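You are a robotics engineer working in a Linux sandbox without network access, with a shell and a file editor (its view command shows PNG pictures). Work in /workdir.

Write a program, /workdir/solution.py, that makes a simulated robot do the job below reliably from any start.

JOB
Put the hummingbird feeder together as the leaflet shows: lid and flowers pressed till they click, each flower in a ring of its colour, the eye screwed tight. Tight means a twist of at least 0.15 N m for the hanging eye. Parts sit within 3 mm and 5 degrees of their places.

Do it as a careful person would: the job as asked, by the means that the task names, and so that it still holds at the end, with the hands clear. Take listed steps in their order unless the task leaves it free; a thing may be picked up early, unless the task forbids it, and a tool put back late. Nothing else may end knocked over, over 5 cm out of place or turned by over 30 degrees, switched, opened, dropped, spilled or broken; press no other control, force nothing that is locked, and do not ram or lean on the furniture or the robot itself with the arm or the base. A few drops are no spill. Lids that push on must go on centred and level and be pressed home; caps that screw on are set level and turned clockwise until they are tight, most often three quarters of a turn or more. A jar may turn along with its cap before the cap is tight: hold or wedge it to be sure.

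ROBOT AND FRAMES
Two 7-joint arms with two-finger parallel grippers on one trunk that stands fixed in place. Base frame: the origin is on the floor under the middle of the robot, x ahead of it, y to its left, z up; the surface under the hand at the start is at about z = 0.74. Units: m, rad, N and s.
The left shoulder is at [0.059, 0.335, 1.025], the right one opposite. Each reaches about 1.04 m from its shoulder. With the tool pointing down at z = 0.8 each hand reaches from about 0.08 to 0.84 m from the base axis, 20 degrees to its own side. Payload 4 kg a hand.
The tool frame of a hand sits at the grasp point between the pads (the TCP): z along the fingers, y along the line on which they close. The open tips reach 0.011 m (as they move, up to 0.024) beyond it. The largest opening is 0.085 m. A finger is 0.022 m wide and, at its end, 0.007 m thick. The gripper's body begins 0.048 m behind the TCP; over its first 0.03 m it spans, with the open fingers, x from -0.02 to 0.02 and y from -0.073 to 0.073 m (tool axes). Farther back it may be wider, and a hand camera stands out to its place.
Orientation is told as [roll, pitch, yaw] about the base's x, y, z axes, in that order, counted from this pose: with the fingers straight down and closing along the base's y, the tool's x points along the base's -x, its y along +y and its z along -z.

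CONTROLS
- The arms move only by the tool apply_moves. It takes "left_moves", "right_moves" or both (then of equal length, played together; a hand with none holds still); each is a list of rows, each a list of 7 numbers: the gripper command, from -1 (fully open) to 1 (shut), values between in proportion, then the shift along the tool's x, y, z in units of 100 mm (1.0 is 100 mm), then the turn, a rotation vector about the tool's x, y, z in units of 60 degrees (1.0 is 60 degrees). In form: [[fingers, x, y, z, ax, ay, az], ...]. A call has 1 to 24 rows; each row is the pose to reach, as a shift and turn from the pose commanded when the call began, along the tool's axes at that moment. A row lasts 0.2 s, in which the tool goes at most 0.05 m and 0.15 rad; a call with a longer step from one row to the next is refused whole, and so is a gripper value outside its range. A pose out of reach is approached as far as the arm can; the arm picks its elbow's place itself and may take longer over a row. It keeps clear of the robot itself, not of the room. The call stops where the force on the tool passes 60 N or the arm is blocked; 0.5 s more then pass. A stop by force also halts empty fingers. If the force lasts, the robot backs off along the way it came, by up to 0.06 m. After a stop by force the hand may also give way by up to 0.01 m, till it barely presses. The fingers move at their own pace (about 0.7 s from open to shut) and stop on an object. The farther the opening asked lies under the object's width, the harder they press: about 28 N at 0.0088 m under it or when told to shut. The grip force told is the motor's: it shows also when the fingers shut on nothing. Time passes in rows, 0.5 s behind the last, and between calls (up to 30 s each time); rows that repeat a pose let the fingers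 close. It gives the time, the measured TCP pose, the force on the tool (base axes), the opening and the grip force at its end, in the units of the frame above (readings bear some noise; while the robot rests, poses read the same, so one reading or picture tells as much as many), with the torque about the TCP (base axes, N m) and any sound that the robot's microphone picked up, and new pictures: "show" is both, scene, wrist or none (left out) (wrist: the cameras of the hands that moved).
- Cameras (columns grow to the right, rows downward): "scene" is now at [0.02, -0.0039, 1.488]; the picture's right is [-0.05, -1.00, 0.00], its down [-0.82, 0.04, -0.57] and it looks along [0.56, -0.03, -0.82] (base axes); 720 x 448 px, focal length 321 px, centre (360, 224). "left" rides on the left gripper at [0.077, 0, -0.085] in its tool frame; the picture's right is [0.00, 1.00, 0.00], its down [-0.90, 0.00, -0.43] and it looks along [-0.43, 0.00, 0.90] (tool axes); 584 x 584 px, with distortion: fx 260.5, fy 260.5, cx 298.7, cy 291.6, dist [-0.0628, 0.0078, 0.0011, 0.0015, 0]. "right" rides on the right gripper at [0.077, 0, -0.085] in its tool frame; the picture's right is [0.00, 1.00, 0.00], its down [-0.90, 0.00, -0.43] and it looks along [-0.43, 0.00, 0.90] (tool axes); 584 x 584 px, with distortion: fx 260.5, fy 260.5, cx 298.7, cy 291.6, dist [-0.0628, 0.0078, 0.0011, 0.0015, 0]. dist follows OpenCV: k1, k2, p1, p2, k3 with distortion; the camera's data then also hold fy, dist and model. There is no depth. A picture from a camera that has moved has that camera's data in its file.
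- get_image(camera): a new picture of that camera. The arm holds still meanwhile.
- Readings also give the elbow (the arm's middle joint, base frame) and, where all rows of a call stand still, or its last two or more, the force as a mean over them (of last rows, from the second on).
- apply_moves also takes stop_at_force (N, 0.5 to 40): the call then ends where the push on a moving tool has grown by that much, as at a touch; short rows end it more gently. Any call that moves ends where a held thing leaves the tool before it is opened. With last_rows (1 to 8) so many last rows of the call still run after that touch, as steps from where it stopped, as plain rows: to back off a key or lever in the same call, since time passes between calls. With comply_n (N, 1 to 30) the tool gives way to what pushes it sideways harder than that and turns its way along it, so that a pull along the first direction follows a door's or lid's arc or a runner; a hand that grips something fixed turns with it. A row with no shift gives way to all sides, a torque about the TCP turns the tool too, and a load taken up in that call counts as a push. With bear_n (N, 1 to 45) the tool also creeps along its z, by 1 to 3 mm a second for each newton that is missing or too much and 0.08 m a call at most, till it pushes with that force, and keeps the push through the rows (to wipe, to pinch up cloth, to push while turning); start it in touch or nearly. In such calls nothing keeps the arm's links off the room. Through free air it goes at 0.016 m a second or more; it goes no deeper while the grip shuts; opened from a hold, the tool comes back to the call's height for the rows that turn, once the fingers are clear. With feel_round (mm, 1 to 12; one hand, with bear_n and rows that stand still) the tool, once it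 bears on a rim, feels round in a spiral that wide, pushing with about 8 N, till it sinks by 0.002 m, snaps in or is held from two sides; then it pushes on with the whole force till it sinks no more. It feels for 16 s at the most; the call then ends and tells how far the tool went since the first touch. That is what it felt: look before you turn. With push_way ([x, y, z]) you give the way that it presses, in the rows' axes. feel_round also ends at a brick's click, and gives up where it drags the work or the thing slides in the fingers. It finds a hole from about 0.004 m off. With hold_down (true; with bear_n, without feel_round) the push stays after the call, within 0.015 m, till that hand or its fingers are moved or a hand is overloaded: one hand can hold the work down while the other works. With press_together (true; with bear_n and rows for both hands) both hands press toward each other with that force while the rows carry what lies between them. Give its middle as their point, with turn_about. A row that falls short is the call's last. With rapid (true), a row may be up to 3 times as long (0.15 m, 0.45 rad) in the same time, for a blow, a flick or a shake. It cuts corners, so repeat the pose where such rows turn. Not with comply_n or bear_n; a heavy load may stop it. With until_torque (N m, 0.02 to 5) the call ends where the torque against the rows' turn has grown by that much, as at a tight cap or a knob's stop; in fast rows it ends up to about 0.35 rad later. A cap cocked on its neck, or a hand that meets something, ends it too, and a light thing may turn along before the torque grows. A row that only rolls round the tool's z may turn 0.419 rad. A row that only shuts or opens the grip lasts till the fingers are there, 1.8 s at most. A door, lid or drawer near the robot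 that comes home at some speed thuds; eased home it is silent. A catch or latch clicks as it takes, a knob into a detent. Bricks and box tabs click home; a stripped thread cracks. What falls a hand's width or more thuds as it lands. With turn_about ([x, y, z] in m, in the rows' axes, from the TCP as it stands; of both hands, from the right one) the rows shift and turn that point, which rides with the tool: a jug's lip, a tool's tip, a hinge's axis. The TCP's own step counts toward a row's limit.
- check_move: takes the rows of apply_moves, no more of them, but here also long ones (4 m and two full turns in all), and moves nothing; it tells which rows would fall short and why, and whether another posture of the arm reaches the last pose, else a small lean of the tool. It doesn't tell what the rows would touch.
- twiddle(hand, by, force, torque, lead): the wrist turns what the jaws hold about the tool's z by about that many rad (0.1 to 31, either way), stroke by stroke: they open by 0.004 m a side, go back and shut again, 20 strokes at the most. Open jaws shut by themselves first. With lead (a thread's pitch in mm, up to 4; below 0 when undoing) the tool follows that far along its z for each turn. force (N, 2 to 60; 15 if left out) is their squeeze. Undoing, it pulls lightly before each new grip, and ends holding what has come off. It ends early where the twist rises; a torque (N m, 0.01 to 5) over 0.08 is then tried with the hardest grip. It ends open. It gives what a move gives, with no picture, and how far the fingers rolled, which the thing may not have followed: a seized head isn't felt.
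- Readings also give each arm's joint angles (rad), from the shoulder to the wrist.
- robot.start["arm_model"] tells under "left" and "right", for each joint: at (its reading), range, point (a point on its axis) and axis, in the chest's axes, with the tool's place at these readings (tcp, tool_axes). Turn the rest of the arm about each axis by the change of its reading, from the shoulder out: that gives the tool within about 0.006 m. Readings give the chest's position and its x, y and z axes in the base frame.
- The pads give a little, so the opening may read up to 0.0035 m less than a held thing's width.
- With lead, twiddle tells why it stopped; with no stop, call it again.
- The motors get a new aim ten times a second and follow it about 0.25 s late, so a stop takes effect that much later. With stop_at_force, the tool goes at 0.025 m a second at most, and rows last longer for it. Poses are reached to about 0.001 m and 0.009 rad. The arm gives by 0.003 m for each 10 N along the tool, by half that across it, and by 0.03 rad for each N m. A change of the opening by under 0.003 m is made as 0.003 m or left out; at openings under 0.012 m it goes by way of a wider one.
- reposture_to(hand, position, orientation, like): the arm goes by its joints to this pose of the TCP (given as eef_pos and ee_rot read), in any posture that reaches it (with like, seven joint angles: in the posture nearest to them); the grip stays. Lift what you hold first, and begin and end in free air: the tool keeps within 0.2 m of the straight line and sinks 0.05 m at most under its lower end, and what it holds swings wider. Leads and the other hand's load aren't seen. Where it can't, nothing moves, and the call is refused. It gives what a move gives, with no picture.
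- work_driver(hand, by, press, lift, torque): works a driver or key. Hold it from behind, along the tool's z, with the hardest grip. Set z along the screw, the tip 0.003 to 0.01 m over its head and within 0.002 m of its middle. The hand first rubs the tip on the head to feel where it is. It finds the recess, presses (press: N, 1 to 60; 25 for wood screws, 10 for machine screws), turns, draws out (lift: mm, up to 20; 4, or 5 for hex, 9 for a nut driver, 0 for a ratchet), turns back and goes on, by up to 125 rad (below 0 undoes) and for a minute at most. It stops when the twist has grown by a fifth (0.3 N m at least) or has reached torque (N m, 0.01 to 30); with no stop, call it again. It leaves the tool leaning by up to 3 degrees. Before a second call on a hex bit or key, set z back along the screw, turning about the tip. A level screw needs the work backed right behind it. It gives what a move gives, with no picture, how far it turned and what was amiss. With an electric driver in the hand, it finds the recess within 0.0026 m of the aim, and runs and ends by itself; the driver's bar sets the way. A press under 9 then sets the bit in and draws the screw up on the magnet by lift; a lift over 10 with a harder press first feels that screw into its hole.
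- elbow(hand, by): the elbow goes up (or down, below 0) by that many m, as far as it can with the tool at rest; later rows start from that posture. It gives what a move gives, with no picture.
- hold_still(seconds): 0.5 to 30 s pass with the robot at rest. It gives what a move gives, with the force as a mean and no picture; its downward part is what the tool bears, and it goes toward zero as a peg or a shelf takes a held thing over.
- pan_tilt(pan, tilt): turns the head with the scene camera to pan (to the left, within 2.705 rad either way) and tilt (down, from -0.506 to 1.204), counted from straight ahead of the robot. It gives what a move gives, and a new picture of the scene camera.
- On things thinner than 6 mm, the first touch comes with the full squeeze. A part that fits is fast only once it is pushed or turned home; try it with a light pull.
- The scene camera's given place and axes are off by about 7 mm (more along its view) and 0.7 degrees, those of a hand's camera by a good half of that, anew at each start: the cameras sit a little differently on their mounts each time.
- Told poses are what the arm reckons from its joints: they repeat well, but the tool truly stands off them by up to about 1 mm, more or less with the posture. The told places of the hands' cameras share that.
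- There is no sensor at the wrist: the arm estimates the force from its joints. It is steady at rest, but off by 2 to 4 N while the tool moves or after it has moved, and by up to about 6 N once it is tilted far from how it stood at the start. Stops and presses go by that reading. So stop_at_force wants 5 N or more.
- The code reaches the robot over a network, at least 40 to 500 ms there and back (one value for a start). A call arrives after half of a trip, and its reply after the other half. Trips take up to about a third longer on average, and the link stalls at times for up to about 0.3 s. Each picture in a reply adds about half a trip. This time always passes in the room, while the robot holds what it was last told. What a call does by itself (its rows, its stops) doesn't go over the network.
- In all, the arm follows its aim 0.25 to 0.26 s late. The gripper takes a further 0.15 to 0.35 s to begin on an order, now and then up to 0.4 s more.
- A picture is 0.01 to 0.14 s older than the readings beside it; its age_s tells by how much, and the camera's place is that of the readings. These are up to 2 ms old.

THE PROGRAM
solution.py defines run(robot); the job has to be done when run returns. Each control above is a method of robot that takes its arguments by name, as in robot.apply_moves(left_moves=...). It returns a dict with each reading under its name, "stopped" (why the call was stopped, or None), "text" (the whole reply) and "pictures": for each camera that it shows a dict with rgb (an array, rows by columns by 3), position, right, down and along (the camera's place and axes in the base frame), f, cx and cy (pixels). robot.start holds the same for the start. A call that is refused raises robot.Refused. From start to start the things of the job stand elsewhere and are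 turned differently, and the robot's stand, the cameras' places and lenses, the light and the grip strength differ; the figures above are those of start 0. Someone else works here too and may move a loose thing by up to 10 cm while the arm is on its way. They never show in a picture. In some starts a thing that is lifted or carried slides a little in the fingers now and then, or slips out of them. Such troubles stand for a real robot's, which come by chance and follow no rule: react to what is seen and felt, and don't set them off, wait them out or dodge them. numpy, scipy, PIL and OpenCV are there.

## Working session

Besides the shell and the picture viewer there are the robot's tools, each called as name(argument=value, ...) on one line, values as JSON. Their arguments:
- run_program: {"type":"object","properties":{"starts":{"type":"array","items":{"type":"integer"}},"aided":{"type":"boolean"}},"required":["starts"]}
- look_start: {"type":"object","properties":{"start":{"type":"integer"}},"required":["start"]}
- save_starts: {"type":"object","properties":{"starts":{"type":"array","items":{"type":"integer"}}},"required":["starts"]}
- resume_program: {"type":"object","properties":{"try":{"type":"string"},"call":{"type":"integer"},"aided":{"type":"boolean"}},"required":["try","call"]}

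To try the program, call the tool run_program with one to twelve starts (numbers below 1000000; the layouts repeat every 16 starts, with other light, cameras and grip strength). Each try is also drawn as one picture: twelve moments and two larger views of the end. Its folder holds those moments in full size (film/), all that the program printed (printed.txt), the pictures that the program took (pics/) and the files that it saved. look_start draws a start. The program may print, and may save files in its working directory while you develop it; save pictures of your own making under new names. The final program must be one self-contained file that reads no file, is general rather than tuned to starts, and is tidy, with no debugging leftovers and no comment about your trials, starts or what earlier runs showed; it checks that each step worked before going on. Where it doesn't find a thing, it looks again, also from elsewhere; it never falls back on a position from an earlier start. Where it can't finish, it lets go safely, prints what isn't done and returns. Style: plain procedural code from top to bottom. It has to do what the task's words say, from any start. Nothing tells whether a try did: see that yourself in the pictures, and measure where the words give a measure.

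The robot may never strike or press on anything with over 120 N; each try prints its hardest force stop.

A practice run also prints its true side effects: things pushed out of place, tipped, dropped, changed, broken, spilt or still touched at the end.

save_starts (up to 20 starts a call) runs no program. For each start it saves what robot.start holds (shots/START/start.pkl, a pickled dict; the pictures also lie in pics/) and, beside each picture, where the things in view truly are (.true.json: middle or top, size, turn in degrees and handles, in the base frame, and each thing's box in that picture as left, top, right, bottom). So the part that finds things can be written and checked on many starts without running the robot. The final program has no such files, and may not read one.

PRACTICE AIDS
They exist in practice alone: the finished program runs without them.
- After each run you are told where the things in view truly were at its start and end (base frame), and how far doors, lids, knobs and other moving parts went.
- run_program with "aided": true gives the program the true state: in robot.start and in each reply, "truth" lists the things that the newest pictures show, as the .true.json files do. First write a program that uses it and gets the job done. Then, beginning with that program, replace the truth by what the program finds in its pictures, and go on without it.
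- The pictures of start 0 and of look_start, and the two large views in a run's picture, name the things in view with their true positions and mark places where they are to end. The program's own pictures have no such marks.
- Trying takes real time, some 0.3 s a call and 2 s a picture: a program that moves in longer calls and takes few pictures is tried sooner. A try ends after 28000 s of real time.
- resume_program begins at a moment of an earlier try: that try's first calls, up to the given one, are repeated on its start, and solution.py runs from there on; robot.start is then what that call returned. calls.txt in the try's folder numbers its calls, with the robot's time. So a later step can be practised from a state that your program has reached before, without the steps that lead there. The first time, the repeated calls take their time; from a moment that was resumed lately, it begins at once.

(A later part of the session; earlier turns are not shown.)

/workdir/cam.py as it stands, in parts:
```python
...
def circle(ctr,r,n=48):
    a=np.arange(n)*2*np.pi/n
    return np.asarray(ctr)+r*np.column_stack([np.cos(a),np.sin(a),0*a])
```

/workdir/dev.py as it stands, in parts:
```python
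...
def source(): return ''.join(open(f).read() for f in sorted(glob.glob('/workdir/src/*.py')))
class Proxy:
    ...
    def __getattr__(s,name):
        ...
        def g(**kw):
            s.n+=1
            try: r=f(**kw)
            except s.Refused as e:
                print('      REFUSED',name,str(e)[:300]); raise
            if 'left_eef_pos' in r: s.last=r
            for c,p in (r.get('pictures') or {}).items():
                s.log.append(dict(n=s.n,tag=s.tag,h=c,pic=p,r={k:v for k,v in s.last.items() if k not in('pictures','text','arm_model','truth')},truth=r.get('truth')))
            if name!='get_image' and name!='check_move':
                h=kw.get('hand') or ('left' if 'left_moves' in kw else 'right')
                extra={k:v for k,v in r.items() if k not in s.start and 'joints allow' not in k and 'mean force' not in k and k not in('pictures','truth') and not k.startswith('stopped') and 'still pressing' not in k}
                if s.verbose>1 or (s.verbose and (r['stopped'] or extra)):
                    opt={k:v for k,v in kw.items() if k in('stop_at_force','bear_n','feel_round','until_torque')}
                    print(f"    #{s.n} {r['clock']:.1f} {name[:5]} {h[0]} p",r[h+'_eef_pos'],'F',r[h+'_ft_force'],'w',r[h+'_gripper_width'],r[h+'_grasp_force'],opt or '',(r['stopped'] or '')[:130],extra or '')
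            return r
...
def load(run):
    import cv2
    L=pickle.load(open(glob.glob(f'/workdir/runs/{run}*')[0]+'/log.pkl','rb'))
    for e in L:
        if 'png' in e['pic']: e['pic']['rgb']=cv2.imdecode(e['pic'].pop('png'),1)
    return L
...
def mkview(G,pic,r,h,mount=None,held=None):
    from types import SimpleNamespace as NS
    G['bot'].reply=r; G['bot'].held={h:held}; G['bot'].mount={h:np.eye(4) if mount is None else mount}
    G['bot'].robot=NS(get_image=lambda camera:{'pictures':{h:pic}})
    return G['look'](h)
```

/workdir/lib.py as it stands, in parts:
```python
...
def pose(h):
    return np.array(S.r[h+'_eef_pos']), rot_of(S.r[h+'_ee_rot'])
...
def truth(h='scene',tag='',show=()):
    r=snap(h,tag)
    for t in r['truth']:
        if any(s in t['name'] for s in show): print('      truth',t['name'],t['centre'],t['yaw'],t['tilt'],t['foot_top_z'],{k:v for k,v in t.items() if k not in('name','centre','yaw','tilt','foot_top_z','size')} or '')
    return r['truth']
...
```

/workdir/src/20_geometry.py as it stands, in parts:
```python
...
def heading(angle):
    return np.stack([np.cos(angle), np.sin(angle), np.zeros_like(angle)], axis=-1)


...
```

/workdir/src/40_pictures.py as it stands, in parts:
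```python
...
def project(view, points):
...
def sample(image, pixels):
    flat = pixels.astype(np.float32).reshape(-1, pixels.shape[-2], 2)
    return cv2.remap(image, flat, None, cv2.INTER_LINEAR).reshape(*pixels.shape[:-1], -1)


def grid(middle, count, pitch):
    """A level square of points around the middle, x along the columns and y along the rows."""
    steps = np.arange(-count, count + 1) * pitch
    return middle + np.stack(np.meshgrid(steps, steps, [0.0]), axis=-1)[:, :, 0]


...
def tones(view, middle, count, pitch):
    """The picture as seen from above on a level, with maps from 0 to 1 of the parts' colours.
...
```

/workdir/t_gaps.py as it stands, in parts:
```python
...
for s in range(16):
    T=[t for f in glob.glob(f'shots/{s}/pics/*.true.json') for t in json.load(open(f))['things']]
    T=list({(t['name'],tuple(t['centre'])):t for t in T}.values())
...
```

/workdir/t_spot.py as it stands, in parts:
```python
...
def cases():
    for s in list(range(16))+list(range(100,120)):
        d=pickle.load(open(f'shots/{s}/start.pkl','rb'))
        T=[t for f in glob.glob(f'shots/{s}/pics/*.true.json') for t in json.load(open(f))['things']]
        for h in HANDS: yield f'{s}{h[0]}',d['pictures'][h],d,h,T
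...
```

View /workdir/pics/a.png

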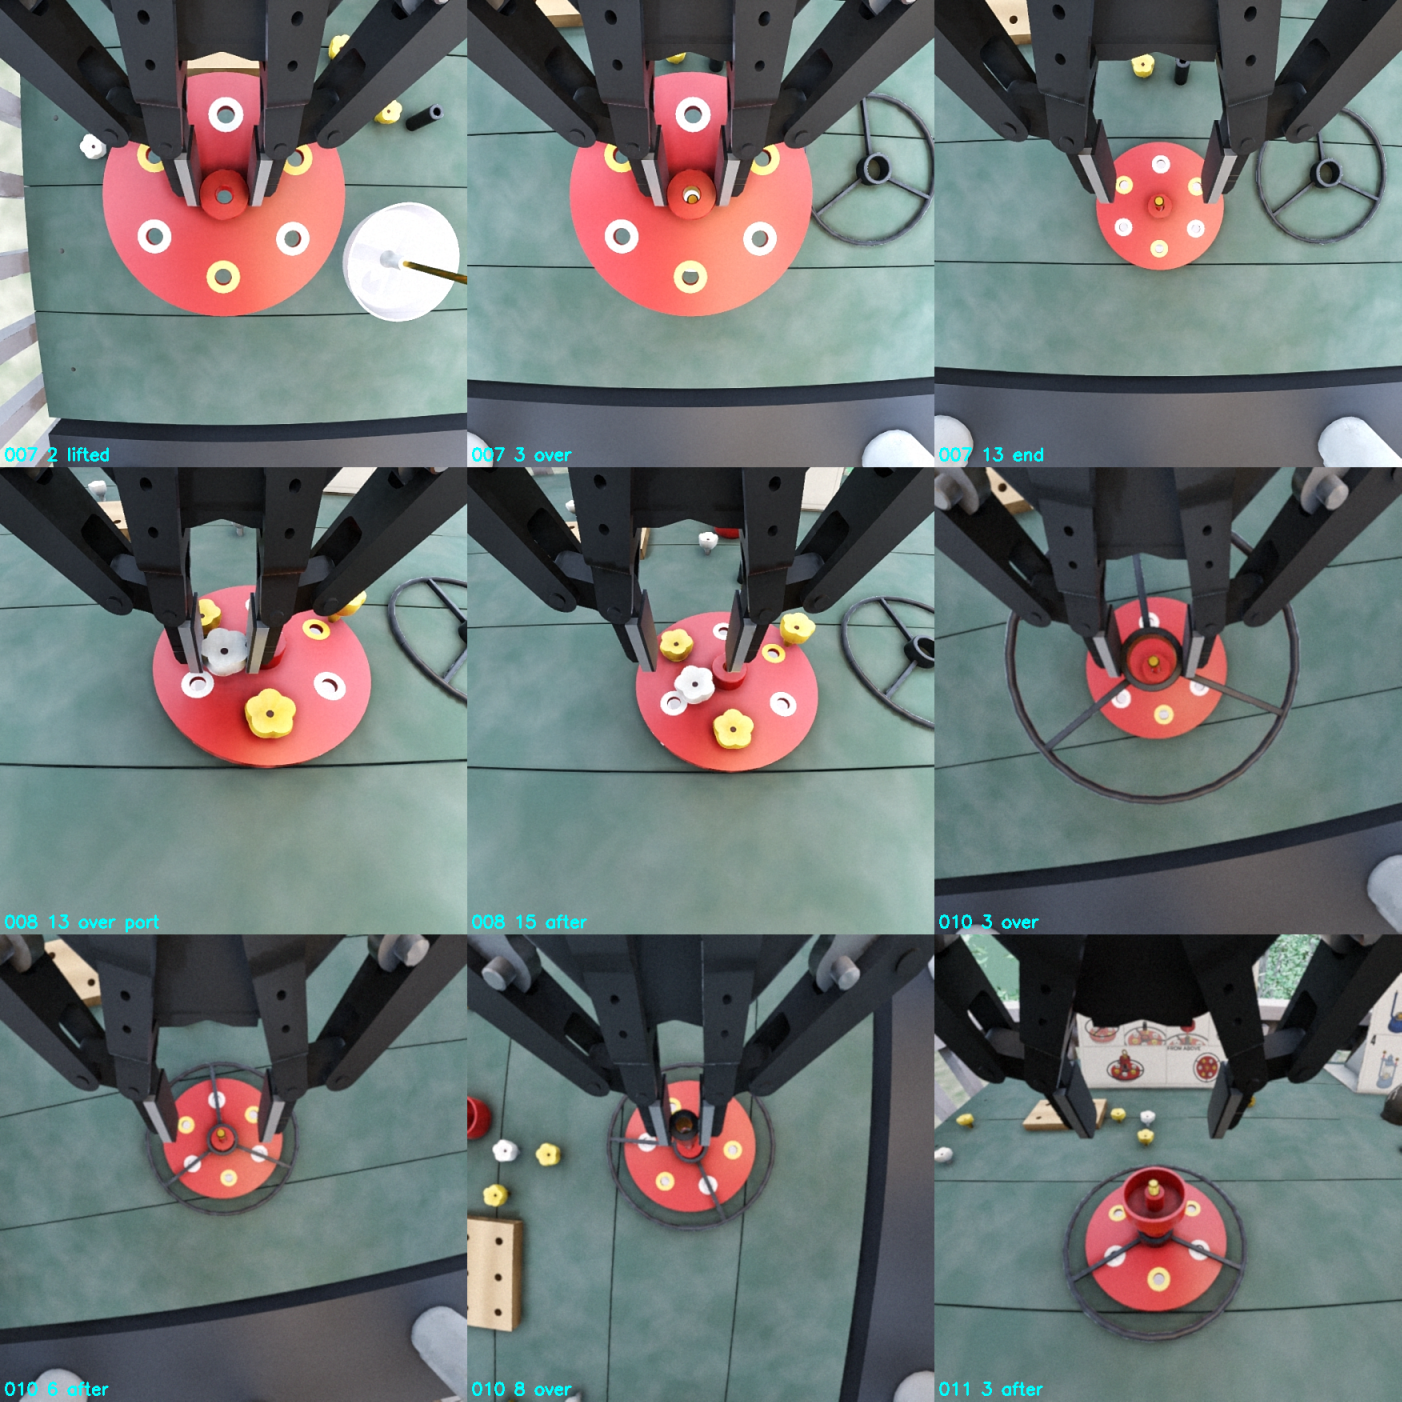

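```bash
cd /workdir; for i in 018 020; do echo "--- $i"; cat runs/${i}_start11/solution.py; cut -c1-260 runs/${i}_start11/printed.txt | head -40; done; echo; cut -c1-200 runs/014_start11/printed.txt | grep -v '^ *[0-9.]* \(turn\|open\|shut\)' | head -30
```

```text
--- 018
exec(open('/workdir/lib.py').read())
def turn(h,ang,step=0.3,drop=0.0,tag='turn',rest=0,**kw):
    n=int(np.ceil(abs(ang)/step))
    S.r=S.robot.apply_moves(**{h+'_moves':[[S.grip[h],0,0,float(drop*10*min(i+1,n)/n),0,0,float(ang*min(i+1,n)/n/np.radians(60))] for i in range(n+rest)]},**kw)
    brief(h,tag)
def run(robot):
    init(robot)
    h='left'
    for rep in range(9):
        p,R=pose(h)
        grip(h,0.045,'open')
        turn(h,-np.pi,0.4)
        fine(h,p,rot_of([0,0,0.517+np.pi]),'fine')
        grip(h,0,'shut')
        for k in range(4):
            turn(h,np.pi/4,0.1,bear_n=15,until_torque=0.4)
            if S.r['stopped']: break
        T=truth(h,'turn',['eye','dish'])
        if S.r['stopped']: break
    print(S.r['text'])
 465.4 open       l p [0.4378, -0.0236, 0.9] rot [-0.009, 0.003, 0.517] F [-1.0, -0.5, -0.5] T [-0.09, -0.24, -0.02] w 0.0447 0.1  
 469.1 turn       l p [0.435, -0.022, 0.8851] rot [-0.002, 0.003, -2.622] F [-2.2, 0.8, -1.8] T [-0.16, -0.36, 0.14] w 0.0447 0.1  
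 472.4 fine       l p [0.4373, -0.024, 0.8997] rot [0.0, -0.005, -2.627] F [-1.3, -0.1, -0.9] T [-0.01, -0.31, 0.08] w 0.0447 0.1  
     err [0.2 0.2 0.2]
 474.3 shut       l p [0.4372, -0.0236, 0.8996] rot [0.0, -0.003, -2.627] F [-1.2, 0.5, -1.1] T [-0.11, -0.23, 0.07] w 0.0055 40.6  
 476.7 turn       l p [0.4374, -0.0235, 0.8994] rot [0.004, -0.006, 2.873] F [-4.2, 2.0, 16.4] T [0.01, -0.02, -0.03] w 0.0055 40.9  
 479.0 turn       l p [0.4376, -0.0236, 0.8993] rot [0.003, -0.003, 2.088] F [-5.3, 2.4, 15.4] T [0.01, -0.13, 0.03] w 0.0055 41.2  
 481.3 turn       l p [0.4378, -0.0237, 0.8992] rot [0.0, 0.0, 1.301] F [-1.0, 1.5, 13.3] T [0.12, -0.07, -0.05] w 0.0055 40.7  
 484.0 turn       l p [0.438, -0.0239, 0.8991] rot [-0.004, 0.0, 0.519] F [-3.1, 3.9, 14.5] T [-0.05, -0.29, 0.0] w 0.0055 40.8  
      truth feeder dish [0.438, -0.023, 0.8] -70.0 0 [0.74, 0.86] 
      truth hanging eye [0.438, -0.024, 0.876] -150.0 0 [0.852, 0.899] 
 486.5 open       l p [0.4378, -0.0238, 0.8992] rot [-0.004, 0.0, 0.519] F [-1.0, 1.1, -1.2] T [-0.23, -0.19, -0.07] w 0.0447 0.1  
 490.1 turn       l p [0.4368, -0.0235, 0.89] rot [0.002, 0.0, -2.626] F [-1.5, -0.3, -0.6] T [0.07, -0.3, 0.02] w 0.0447 0.1  
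 493.5 fine       l p [0.4373, -0.0245, 0.8997] rot [-0.005, 0.005, -2.621] F [-1.5, -0.1, -0.9] T [0.09, -0.2, 0.08] w 0.0447 0.0  
     err [ 0.7  0.6 -0.6]
 495.9 shut       l p [0.4372, -0.0244, 0.8996] rot [-0.005, 0.005, -2.621] F [-2.1, 0.8, -1.3] T [0.07, -0.23, 0.04] w 0.0055 41.0  
 498.4 turn       l p [0.4377, -0.024, 0.8996] rot [0.0, 0.002, 2.874] F [-5.0, 3.4, 15.8] T [-0.13, -0.31, 0.03] w 0.0055 40.5  
 500.7 turn       l p [0.4383, -0.0243, 0.8994] rot [0.0, 0.0, 2.094] F [-5.1, 3.3, 14.9] T [-0.16, -0.39, 0.14] w 0.0055 41.1  
 503.0 turn       l p [0.4387, -0.0243, 0.8992] rot [0.0, 0.002, 1.308] F [-3.6, 2.5, 12.3] T [-0.05, -0.11, 0.07] w 0.0061 40.8  
 505.3 turn       l p [0.4388, -0.0243, 0.8989] rot [-0.002, -0.003, 0.52] F [-1.6, 3.4, 14.4] T [-0.05, 0.09, -0.02] w 0.0061 40.6  
      truth feeder dish [0.439, -0.024, 0.8] -70.0 0 [0.74, 0.86] 
      truth hanging eye [0.439, -0.024, 0.875] 30.0 0 [0.851, 0.899] 
 507.6 open       l p [0.4389, -0.0243, 0.899] rot [-0.002, -0.001, 0.52] F [-0.6, 0.0, -1.3] T [-0.06, -0.05, -0.05] w 0.0447 0.1  
 511.1 turn       l p [0.437, -0.0248, 0.8894] rot [-0.004, 0.007, -2.623] F [-2.0, 0.9, -2.0] T [-0.18, -0.26, 0.14] w 0.0447 0.1  
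 514.4 fine       l p [0.4392, -0.0234, 0.8988] rot [-0.005, 0.004, -2.627] F [-0.1, 0.8, -0.9] T [-0.03, -0.08, 0.05] w 0.0447 0.0  
     err [-0.4 -0.9  0.1]
 516.1 shut       l p [0.4394, -0.0236, 0.8985] rot [-0.003, 0.005, -2.627] F [0.4, -0.3, -0.9] T [-0.1, -0.13, 0.01] w 0.0061 41.0  
 518.4 turn       l p [0.4393, -0.0246, 0.8983] rot [0.004, 0.007, 2.875] F [-2.4, 0.1, 14.7] T [-0.02, -0.17, 0.16] w 0.0061 40.8  
 520.7 turn       l p [0.439, -0.0254, 0.8982] rot [-0.004, 0.009, 2.088] F [-3.6, -1.5, 16.0] T [0.11, 0.25, 0.03] w 0.0061 40.2  
 523.1 turn       l p [0.4382, -0.0254, 0.8979] rot [-0.009, 0.009, 1.307] F [-4.1, -0.4, 15.2] T [-0.14, 0.05, 0.12] w 0.0061 40.6  
 525.5 turn       l p [0.4379, -0.025, 0.8977] rot [-0.003, 0.005, 0.517] F [-6.5, 2.2, 14.8] T [0.11, -0.11, 0.02] w 0.0061 40.6  
      truth feeder dish [0.439, -0.024, 0.8] -70.0 0 [0.74, 0.86] 
      truth hanging eye [0.439, -0.024, 0.874] -150.0 0 [0.851, 0.898] 
 528.0 open       l p [0.4378, -0.0249, 0.8977] rot [-0.003, 0.005, 0.515] F [-1.5, -0.1, -1.1] T [0.16, -0.26, 0.04] w 0.0447 0.0  
 531.6 turn       l p [0.4384, -0.0239, 0.8891] rot [-0.002, 0.007, -2.625] F [-1.0, 0.1, -0.1] T [-0.1, -0.35, -0.07] w 0.0447 0.1  
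 532.7 fine       l p [0.4379, -0.0249, 0.8978] rot [0.005, 0.0, -2.623] F [-0.5, 0.1, -1.7] T [-0.03, -0.03, -0.14] w 0.0447 0.1  
     err [ 0.  -0.1 -0.1]
 534.6 shut       l p [0.4383, -0.0246, 0.8976] rot [0.002, -0.005, -2.623] F [0.4, 1.3, -1.5] T [-0.21, -0.11, 0.03] w 0.0061 40.3  
 537.0 turn       l p [0.4384, -0.0243, 0.8977] rot [0.005, -0.003, 2.878] F [-4.0, 4.2, 14.9] T [0.05, 0.24, -0.03] w 0.0061 40.5  
 539.4 turn       l p [0.4392, -0.0242, 0.8973] rot [0.002, -0.002, 2.091] F [-4.7, 4.9, 16.1] T [-0.04, -0.18, 0.03] w 0.0061 40.8  
--- 020
exec(open('/workdir/lib.py').read())
def turn(h,ang,step=0.3,drop=0.0,tag='turn',rest=0,**kw):
    n=int(np.ceil(abs(ang)/step))
    S.r=S.robot.apply_moves(**{h+'_moves':[[S.grip[h],0,0,float(drop*10*min(i+1,n)/n),0,0,float(ang*min(i+1,n)/n/np.radians(60))] for i in range(n+rest)]},**kw)
    brief(h,tag)
def run(robot):
    init(robot)
    h='right'
    R=pose(h)[1]
    still(h,6,'hold',bear_n=25,hold_down=True,push_way=[float(x) for x in R.T@-Z])
    print(S.r['text'].split('\n')[-1])
    h='left'
    for k in range(24):
        turn(h,0.1,0.05,drop=0.00002)
        T=snap(h,'turn')['truth']
        e=one(T,'hanging eye'); d=one(T,'feeder dish')
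        print('          dish',d['centre'],d['yaw'],d['tilt'],'rel',(e['yaw']-d['yaw'])%360,'right F',S.r['right_ft_force'],S.r['right_eef_pos'])
    brief('right')
 622.0 hold       r p [0.4773, -0.0854, 0.8002] rot [-0.009, -0.792, 2.107] F [-6.0, -2.2, 23.4] T [0.25, 0.36, 0.18] w 0.0 31.9  {'right_still pressing with': 25}
head pan, tilt: [-0.148, 0.958]
 623.1 turn       l p [0.4423, -0.0264, 0.8964] rot [0.001, -0.003, 1.173] F [3.6, -1.1, -0.7] T [-0.18, -0.22, 0.28] w 0.0061 41.2  {'right_still pressing with': 25}
          dish [0.442, -0.027, 0.8] -75.0 0 rel 143.0 right F [-5.7, -2.0, 23.5] [0.4774, -0.0852, 0.8002]
 624.6 turn       l p [0.4424, -0.0261, 0.8964] rot [0.002, -0.004, 1.074] F [3.5, -0.6, -0.6] T [-0.33, -0.07, 0.37] w 0.0061 40.1  {'right_still pressing with': 25}
          dish [0.442, -0.026, 0.8] -75.0 0 rel 137.0 right F [-5.7, -1.8, 23.7] [0.4774, -0.0847, 0.8001]
 626.0 turn       l p [0.4424, -0.026, 0.8965] rot [0.002, -0.003, 0.978] F [2.9, 2.0, -0.7] T [-0.29, -0.23, 0.35] w 0.0061 41.0  {'right_still pressing with': 25}
          dish [0.442, -0.026, 0.8] -76.0 0 rel 132.0 right F [-5.6, -1.8, 24.2] [0.4774, -0.0846, 0.8002]
 627.4 turn       l p [0.4427, -0.026, 0.8965] rot [0.004, -0.004, 0.88] F [2.0, 0.9, -0.9] T [-0.38, -0.15, 0.34] w 0.0061 40.6  {'right_still pressing with': 25}
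          dish [0.442, -0.026, 0.8] -76.0 0 rel 127.0 right F [-5.7, -1.6, 24.1] [0.4773, -0.0845, 0.8002]
 628.9 turn       l p [0.4428, -0.0259, 0.8964] rot [0.004, -0.003, 0.782] F [2.1, 1.0, 0.2] T [-0.37, -0.35, 0.51] w 0.0061 41.0  {'right_still pressing with': 25}
          dish [0.442, -0.026, 0.8] -76.0 0 rel 121.0 right F [-5.7, -1.5, 24.0] [0.4773, -0.0844, 0.8001]
 630.4 turn       l p [0.4429, -0.0257, 0.8964] rot [0.003, -0.002, 0.682] F [2.6, 0.5, -1.8] T [-0.05, -0.2, 0.6] w 0.0061 40.8  {'right_still pressing with': 25}
          dish [0.442, -0.026, 0.8] -76.0 0 rel 116.0 right F [-5.7, -1.2, 23.7] [0.4773, -0.0842, 0.8001]
 631.8 turn       l p [0.4431, -0.0255, 0.8964] rot [0.003, -0.002, 0.579] F [2.5, 0.2, -1.9] T [-0.07, -0.1, 0.54] w 0.0061 41.0  {'right_still pressing with': 25}
          dish [0.442, -0.025, 0.8] -76.0 0 rel 110.0 right F [-5.7, -0.9, 23.7] [0.4773, -0.0842, 0.8004]
 633.3 turn       l p [0.4431, -0.0255, 0.8964] rot [0.007, -0.001, 0.485] F [2.9, -0.6, -0.5] T [-0.08, -0.31, 0.63] w 0.0061 41.1  {'right_still pressing with': 25}
          dish [0.443, -0.025, 0.8] -76.0 0 rel 105.0 right F [-5.9, -0.9, 23.8] [0.4772, -0.0841, 0.8004]
 634.7 turn       l p [0.4434, -0.0253, 0.8964] rot [0.005, -0.002, 0.391] F [3.1, 1.3, -0.3] T [-0.15, -0.24, 0.59] w 0.0064 40.8  {'right_still pressing with': 25}
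          dish [0.443, -0.025, 0.8] -77.0 0 rel 100.0 right F [-6.0, -1.0, 23.9] [0.4771, -0.0841, 0.8004]
 636.3 turn       l p [0.4436, -0.0251, 0.8964] rot [0.007, -0.002, 0.286] F [3.7, 0.5, -1.4] T [0.04, -0.42, 0.76] w 0.0064 40.5  {'right_still pressing with': 25}
          dish [0.443, -0.025, 0.8] -77.0 0 rel 95.0 right F [-6.3, -1.3, 24.3] [0.477, -0.0841, 0.8004]
 637.7 turn       l p [0.4449, -0.0246, 0.8966] rot [0.005, -0.002, 0.188] F [4.3, 0.6, -0.9] T [0.12, -0.32, 0.79] w 0.0064 40.7  {'right_still pressing with': 25}
          dish [0.444, -0.024, 0.8] -79.0 0 rel 91.0 right F [-6.7, -1.3, 24.2] [0.4766, -0.0843, 0.8002]
 639.2 turn       l p [0.4454, -0.0244, 0.8966] rot [0.007, 0.0, 0.093] F [5.3, 1.3, -0.2] T [0.1, -0.44, 0.89] w 0.0064 41.1  {'right_still pressing with': 25}
          dish [0.445, -0.024, 0.8] -79.0 0 rel 86.0 right F [-7.2, -1.4, 24.2] [0.4764, -0.0843, 0.8002]
 640.6 turn       l p [0.4455, -0.024, 0.8964] rot [0.007, -0.002, -0.003] F [6.0, 1.2, -1.0] T [-0.02, -0.2, 0.9] w 0.0064 41.2  {'right_still pressing with': 25}
          dish [0.445, -0.023, 0.8] -81.0 0 rel 83.0 right F [-7.5, -1.9, 24.5] [0.4762, -0.0846, 0.8003]
 642.1 turn       l p [0.4464, -0.0239, 0.8965] rot [0.009, -0.002, -0.105] F [7.9, 0.6, -0.7] T [0.05, -0.23, 0.96] w 0.0067 41.1  {'right_still pressing with': 25}
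          dish [0.446, -0.023, 0.8] -82.0 0 rel 78.0 right F [-8.0, -2.3, 24.7] [0.476, -0.0845, 0.8005]
 643.5 turn       l p [0.4466, -0.0239, 0.8966] rot [0.01, -0.005, -0.202] F [9.7, 1.4, -1.4] T [-0.17, -0.25, 0.95] w 0.0075 41.7  {'right_still pressing with': 25}
          dish [0.447, -0.023, 0.8] -82.0 0 rel 75.0 right F [-8.6, -2.6, 25.2] [0.4759, -0.0846, 0.8005]
 645.0 turn       l p [0.4474, -0.0238, 0.8965] rot [0.011, -0.007, -0.298] F [8.6, 0.7, -1.1] T [-0.06, -0.34, 0.99] w 0.0081 42.1  {'right_still pressing with': 25}
          dish [0.447, -0.023, 0.8] -84.0 0 rel 73.0 right F [-8.8, -3.1, 25.0] [0.4756, -0.0849, 0.8004]
 646.4 turn       l p [0.4482, -0.0236, 0.8966] rot [0.009, -0.005, -0.396] F [8.6, 0.7, -1.6] T [-0.06, -0.61, 1.0] w 0.0087 41.6  {'right_still pressing with': 25}
          dish [0.448, -0.023, 0.8] -85.0 0 rel 70.0 right F [-9.2, -3.6, 25.3] [0.4752, -0.085, 0.8002]
 647.8 turn       l p [0.4488, -0.0238, 0.8968] rot [0.007, -0.005, -0.498] F [8.5, -0.1, -1.0] T [0.02, -0.58, 1.18] w 0.0096 42.0  {'right_still pressing with': 25}
          dish [0.449, -0.023, 0.8] -86.0 0 rel 67.0 right F [-9.8, -4.3, 25.5] [0.475, -0.0854, 0.8002]
 649.4 turn       l p [0.4492, -0.0237, 0.8969] rot [0.005, -0.007, -0.595] F [9.4, 0.4, -0.2] T [-0.08, -0.68, 1.11] w 0.0107 41.9  {'right_still pressing with': 25}
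          dish [0.45, -0.023, 0.8] -87.0 0 rel 65.0 right F [-10.3, -4.8, 25.9] [0.4748, -0.0859, 0.8003]

 230.3 over       l p [0.4356, -0.0211, 0.9141] rot [-0.005, -0.002, -1.571] F [-2.2, -0.2, 0.2] T [-0.09, -0.24, -0.16] w 0.0055 41.2  
     err [-0.6 -0.4 -0.4]
      truth feeder dish [0.435, -0.022, 0.8] -67.0 0 [0.74, 0.86] 
      truth hanging eye [0.436, -0.021, 0.888] 90.0 0 [0.864, 0.912] 
 233.3 down       l p [0.4352, -0.0219, 0.9058] rot [0.0, 0.003, -1.57] F [-0.2, 0.2, 0.0] T [-0.04, 0.24, 0.19] w 0.0055 40.5 stopped in row 10 (left hand): the force on the tool changed 
      truth feeder dish [0.435, -0.022, 0.8] -67.0 0 [0.74, 0.86] 
      truth hanging eye [0.435, -0.022, 0.88] 90.0 0 [0.856, 0.904] 
      truth feeder dish [0.435, -0.022, 0.8] -67.0 0 [0.74, 0.86] 
      truth hanging eye [0.435, -0.022, 0.88] 30.0 0 [0.856, 0.904] 
      truth feeder dish [0.435, -0.022, 0.8] -67.0 0 [0.74, 0.86] 
      truth hanging eye [0.435, -0.022, 0.88] -30.0 0 [0.856, 0.903] 
      truth feeder dish [0.436, -0.022, 0.8] -68.0 0 [0.74, 0.86] 
      truth hanging eye [0.436, -0.022, 0.879] -90.0 0 [0.856, 0.903] 
      truth feeder dish [0.436, -0.021, 0.8] -68.0 0 [0.74, 0.86] 
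      truth hanging eye [0.436, -0.021, 0.88] -90.0 0 [0.856, 0.903] 
      truth feeder dish [0.435, -0.022, 0.8] -69.0 0 [0.74, 0.86] 
      truth hanging eye [0.435, -0.022, 0.879] -150.0 0 [0.856, 0.903] 
      truth feeder dish [0.435, -0.022, 0.8] -69.0 0 [0.74, 0.86] 
      truth hanging eye [0.435, -0.022, 0.879] 150.0 0 [0.855, 0.903] 
      truth feeder dish [0.435, -0.022, 0.8] -69.0 0 [0.74, 0.86] 
      truth hanging eye [0.435, -0.022, 0.879] 90.0 0 [0.855, 0.903] 
      truth feeder dish [0.435, -0.022, 0.8] -69.0 0 [0.74, 0.86] 
      truth hanging eye [0.435, -0.022, 0.879] 90.0 0 [0.855, 0.903] 
      truth feeder dish [0.435, -0.022, 0.8] -69.0 0 [0.74, 0.86] 
      truth hanging eye [0.435, -0.022, 0.879] 30.0 0 [0.855, 0.902] 
      truth feeder dish [0.435, -0.022, 0.8] -69.0 0 [0.74, 0.86] 
      truth hanging eye [0.435, -0.022, 0.878] -30.0 0 [0.855, 0.902] 
      truth feeder dish [0.435, -0.022, 0.8] -69.0 0 [0.74, 0.86] 
      truth hanging eye [0.435, -0.022, 0.878] -90.0 0 [0.855, 0.902] 
      truth feeder dish [0.435, -0.022, 0.8] -69.0 0 [0.74, 0.86] 
```

```bash
cd /workdir; cat > t_maps.py <<'E'
from dev import *
import sys
exec(source())
L=load(sys.argv[1])
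rows=[]
for i in eval(sys.argv[2]):
    e=L[i]; v=mkview(globals(),e['pic'],e['r'],e['h'],e.get('mount'))
    name=e['tag'].split(' ',1)[1]
    T=[t for t in e['truth'] if t['name']==name]
    t=min(T,key=lambda t:norm(np.array(t['centre'])[:2]-v.pose[:2,3]))
    m=tones(v,np.array([*t['centre'][:2],0.756]),70,0.0007)
    rgb=sample(e['pic']['rgb'],project(v,m['points']))
    rows.append(np.hstack([rgb[...,::-1]]+[np.dstack([m[k]*255]*3).astype(np.uint8) for k in ('table','red','yellow','white','dark','black')]))
n=(len(rows)+1)//2
if len(rows)%2: rows.append(rows[0]*0)
cv2.imwrite('pics/a.png',np.hstack([np.vstack(rows[:n]),np.vstack(rows[n:])]))
E
python3 t_maps.py 022 "[8,9,12,13,14,15,22,23,18,19,26,27,28,29,32,33]"
```

```text
(no output)
```

View /workdir/pics/a.png

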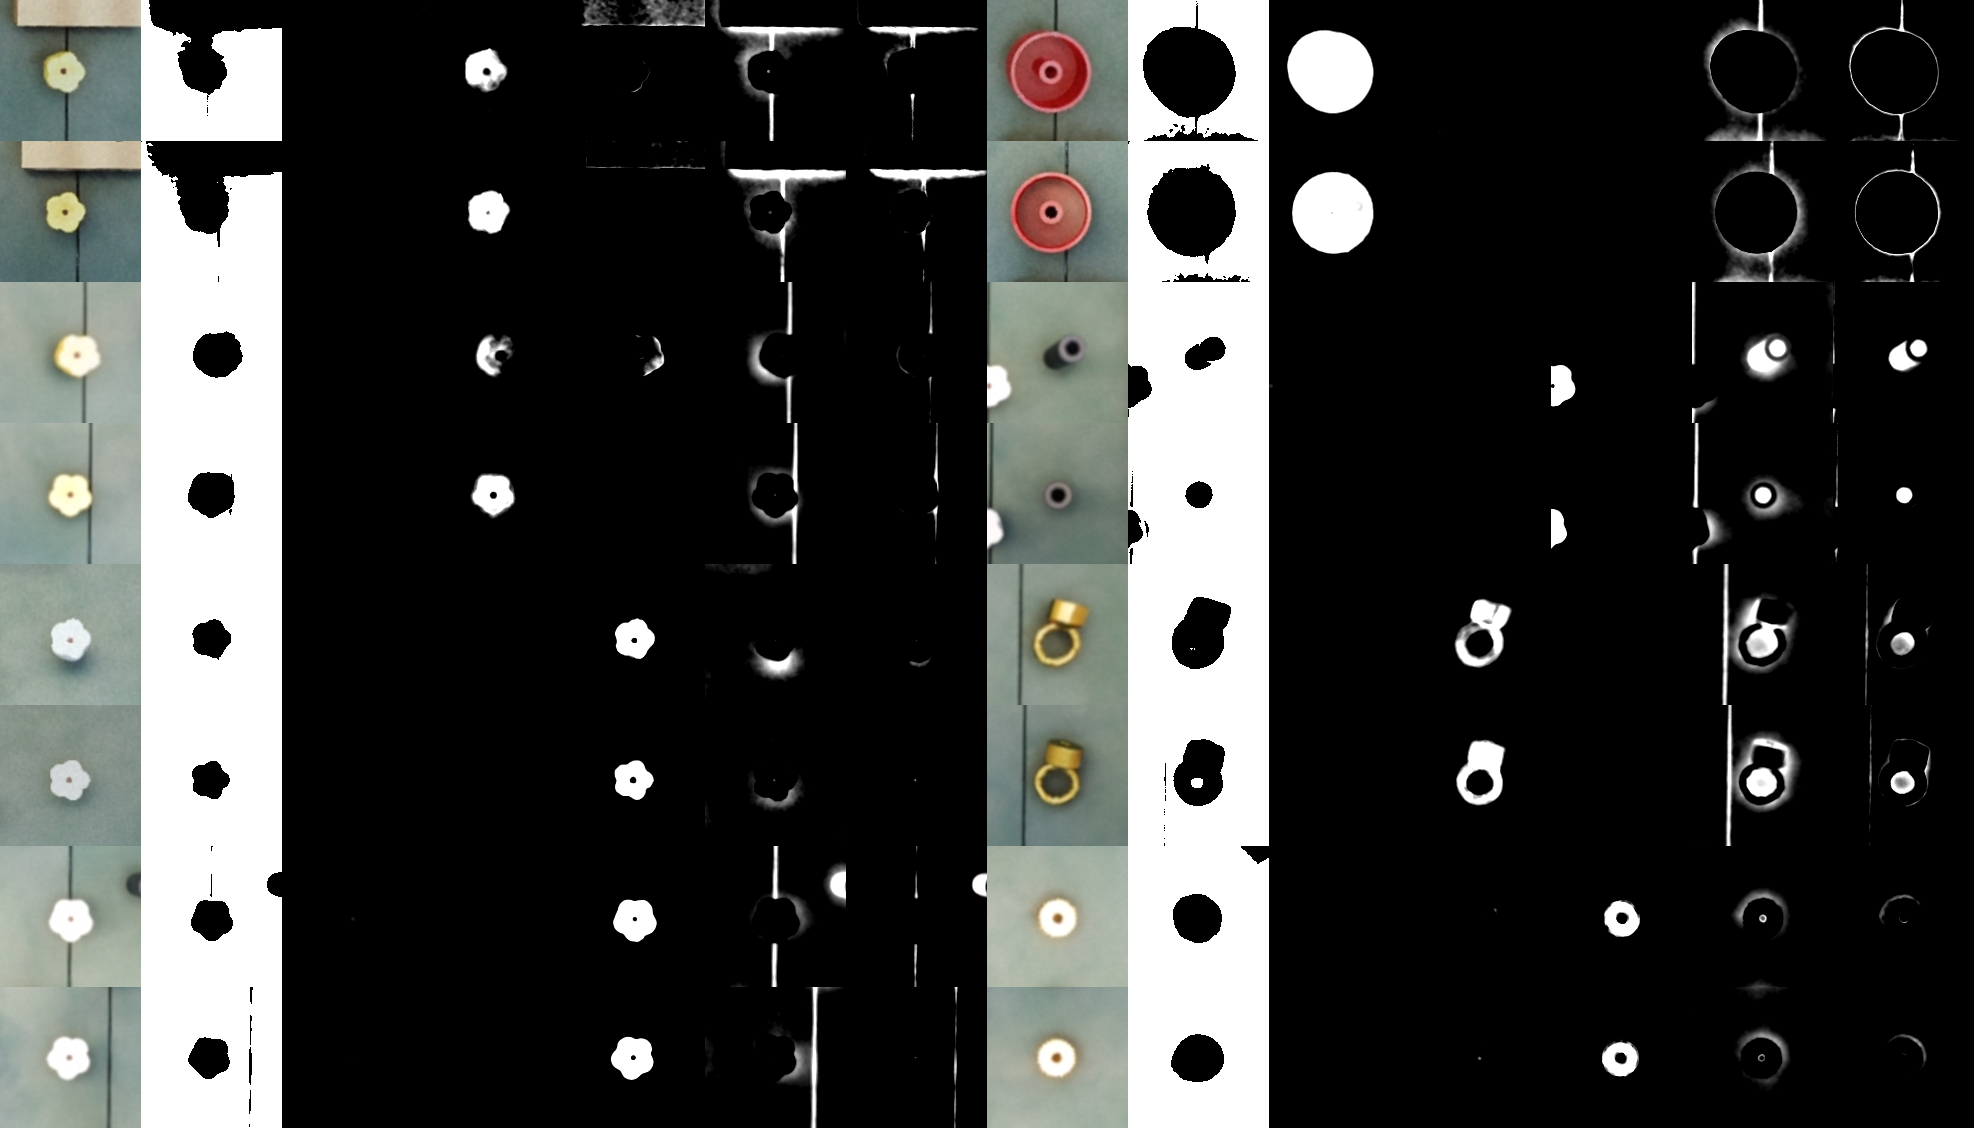

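```bash
cd /workdir; cat > t_col2.py <<'E'
from dev import *
import collections
exec(source())
import matplotlib; matplotlib.use('Agg'); import matplotlib.pyplot as plt
def cases():
    for s in list(range(16))+list(range(100,120)):
        d=pickle.load(open(f'shots/{s}/start.pkl','rb'))
        T=[t for f in glob.glob(f'shots/{s}/pics/*.true.json') for t in json.load(open(f))['things']]
        for h in HANDS: yield d['pictures'][h],d,h,list({(t['name'],tuple(t['centre'])):t for t in T}.values())
    for e in load('022'): yield e['pic'],e['r'],e['h'],e['truth']
D=collections.defaultdict(list)
for pic,r,h,T in cases():
    v=mkview(globals(),pic,r,h)
    below = grid(np.append(v.pose[:2, 3], TABLE), 30, 0.008)
    table = sample(v.image, project(v, below)).reshape(-1, 4)
    table = np.median(table[(table[:, 3] > 0.9) & (table[:, 0] < table[:, 1] - 0.05)],axis=0)
    for t in T:
        n=t['name']; c=np.array(t['centre'])
        if norm((c-v.pose[:3,3])[:2])>0.25: continue
        if 'flower rack' in n: pts=np.array([*c[:2],.756])+np.array([[[0,y,0] for y in np.linspace(-.05,.05,20)]])
        elif 'flower' in n or 'thumb' in n:
            m=tones(v,np.array([*c[:2],t['foot_top_z'][1]]),25,0.001); w=(1-m['table'])*(1-m['dark'])*(norm(m['points'][...,:2]-c[:2],axis=2)<.02)
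            if w.sum()<200 or w.sum()>900: continue
            pts=((m['points']*w[...,None]).sum((0,1))/w.sum()+0.007*heading(np.linspace(0,6.28,20)))[None]
        else: continue
        s=sample(v.image,project(v,pts))[0]
        if s[:,3].min()<0.9: continue
        R,Gc,B=np.median(s[:,:3]-table[:3],axis=0)
        D[n].append((Gc,R-Gc,Gc-B))
f,ax=plt.subplots(1,2,figsize=(15,7))
for n,x in D.items():
    x=np.array(x); ax[0].plot(x[:,1],x[:,2],'.',label=n); ax[1].plot(x[:,0],x[:,2]-.7*x[:,1],'.')
ax[0].legend(); ax[0].grid(); ax[1].grid(); ax[0].set_xlabel('warm'); ax[0].set_ylabel('yellow'); ax[1].set_xlabel('light'); ax[1].set_ylabel('yellow-.7warm')
plt.tight_layout(); plt.savefig('pics/a.png',dpi=80)
E
python3 t_col2.py
```

```text
Traceback (most recent call last):
  File "/workdir/t_col2.py", line 4, in <module>
    import matplotlib; matplotlib.use('Agg'); import matplotlib.pyplot as plt
    ^^^^^^^^^^^^^^^^^
ModuleNotFoundError: No module named 'matplotlib'
```

View /workdir/pics/a.png

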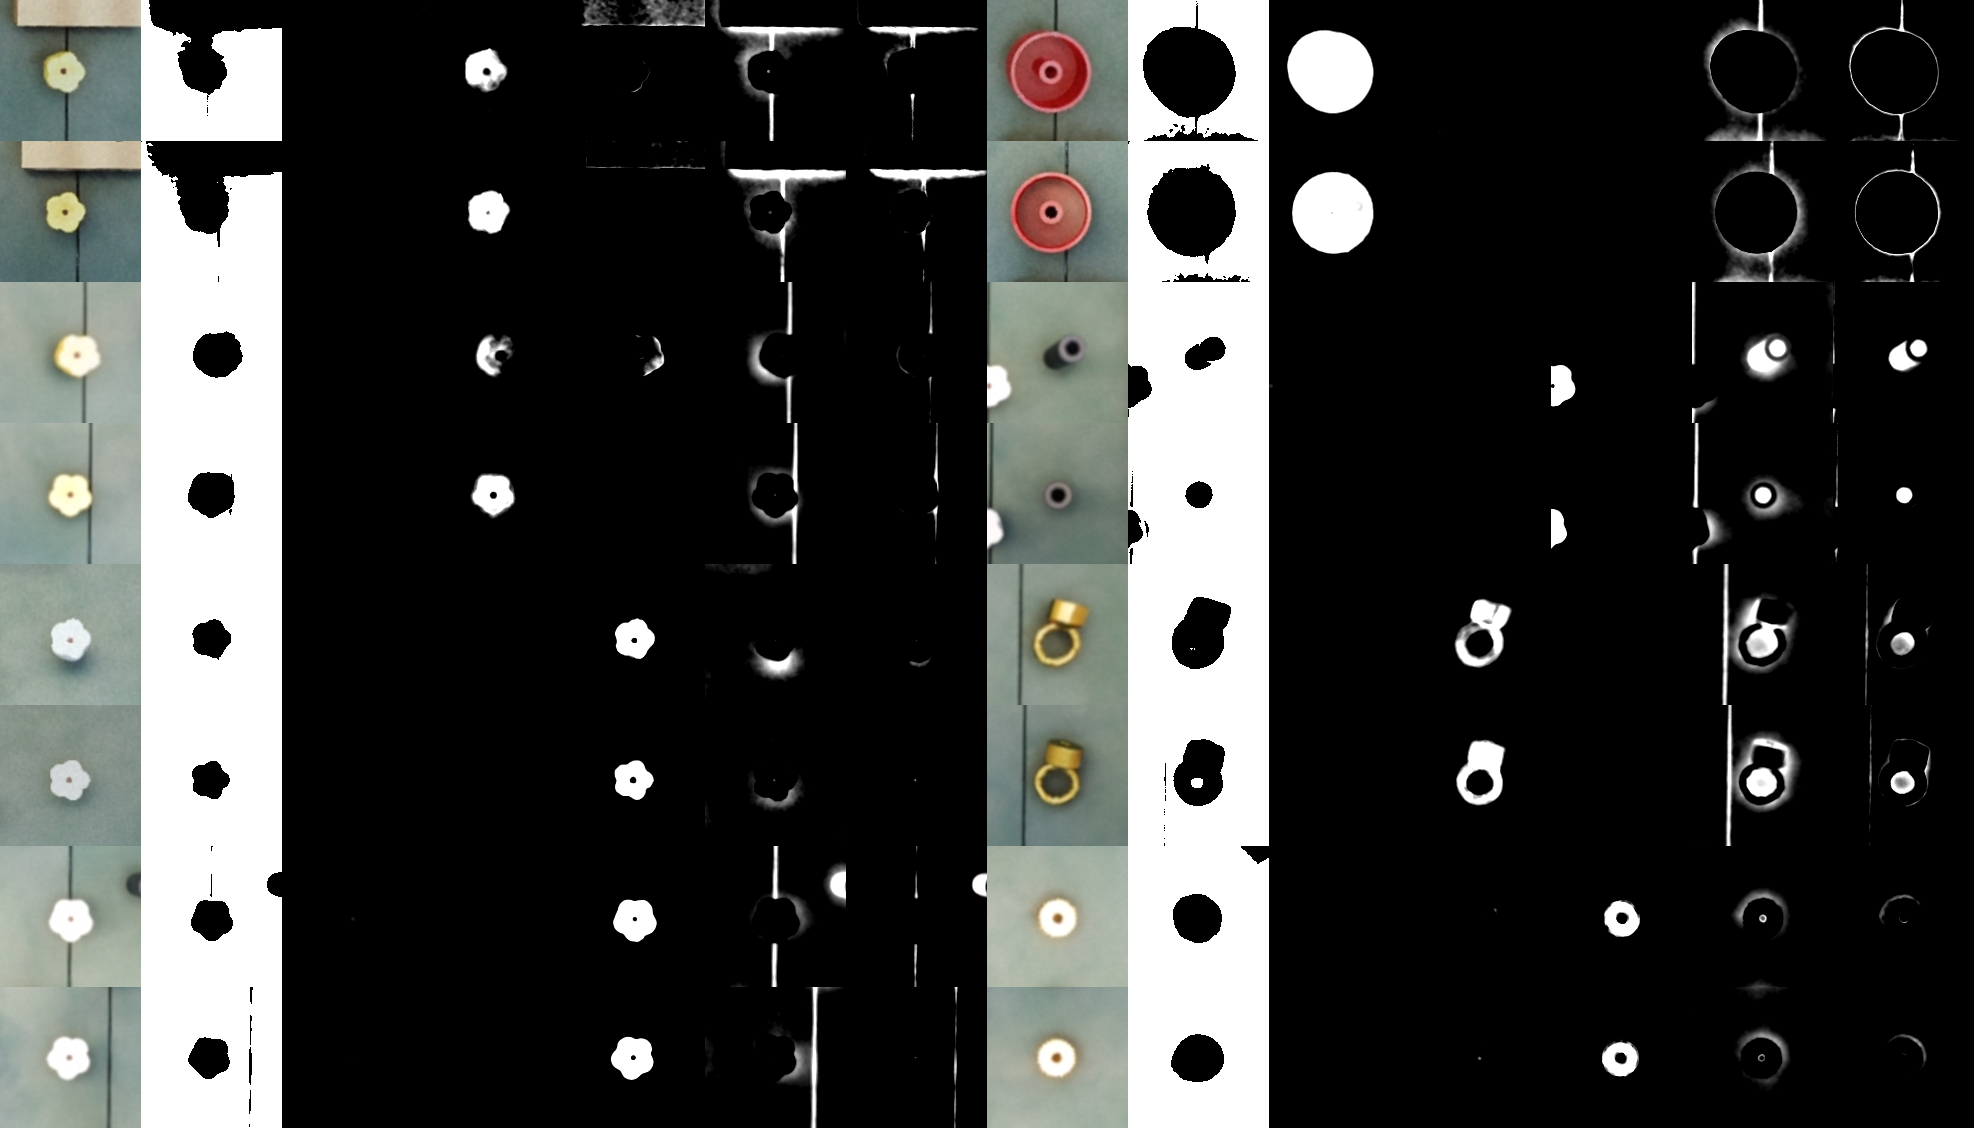

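```bash
cd /workdir; python3 - <<'E'
s=open('t_col2.py').read()
s=s.replace("import matplotlib; matplotlib.use('Agg'); import matplotlib.pyplot as plt\n","")
s=s[:s.index("f,ax=")]+'''
im=np.full((600,1200,3),255,np.uint8)
col={'flower rack':(0,90,160),'yellow feeder flower':(0,190,220),'white feeder flower':(200,0,0),'thumb nut':(0,0,0)}
def P(k,x,y): return (int(600*k+100+x*(250 if k==0 else 150)),int(420-y*180))
for k in (0,1):
    for a in np.arange(-1,3.1,.5):
        cv2.line(im,P(k,a,-1),P(k,a,2.3),(220,220,220)); cv2.line(im,P(k,-.3,a),P(k,2 if k==0 else 3,a),(220,220,220))
        if a>=0: cv2.putText(im,str(a),P(k,a,-.95),0,.4,(0,0,0))
        cv2.putText(im,str(a),P(k,-.3,a),0,.4,(0,0,0))
for n,x in D.items():
    for l,w,y in x:
        cv2.circle(im,P(0,w,y),3,col[n],-1); cv2.circle(im,P(1,l,y-.7*w),3,col[n],-1)
cv2.imwrite('pics/a.png',im)
'''
open('t_col2.py','w').write(s)
E
python3 t_col2.py
```

```text
(no output)
```

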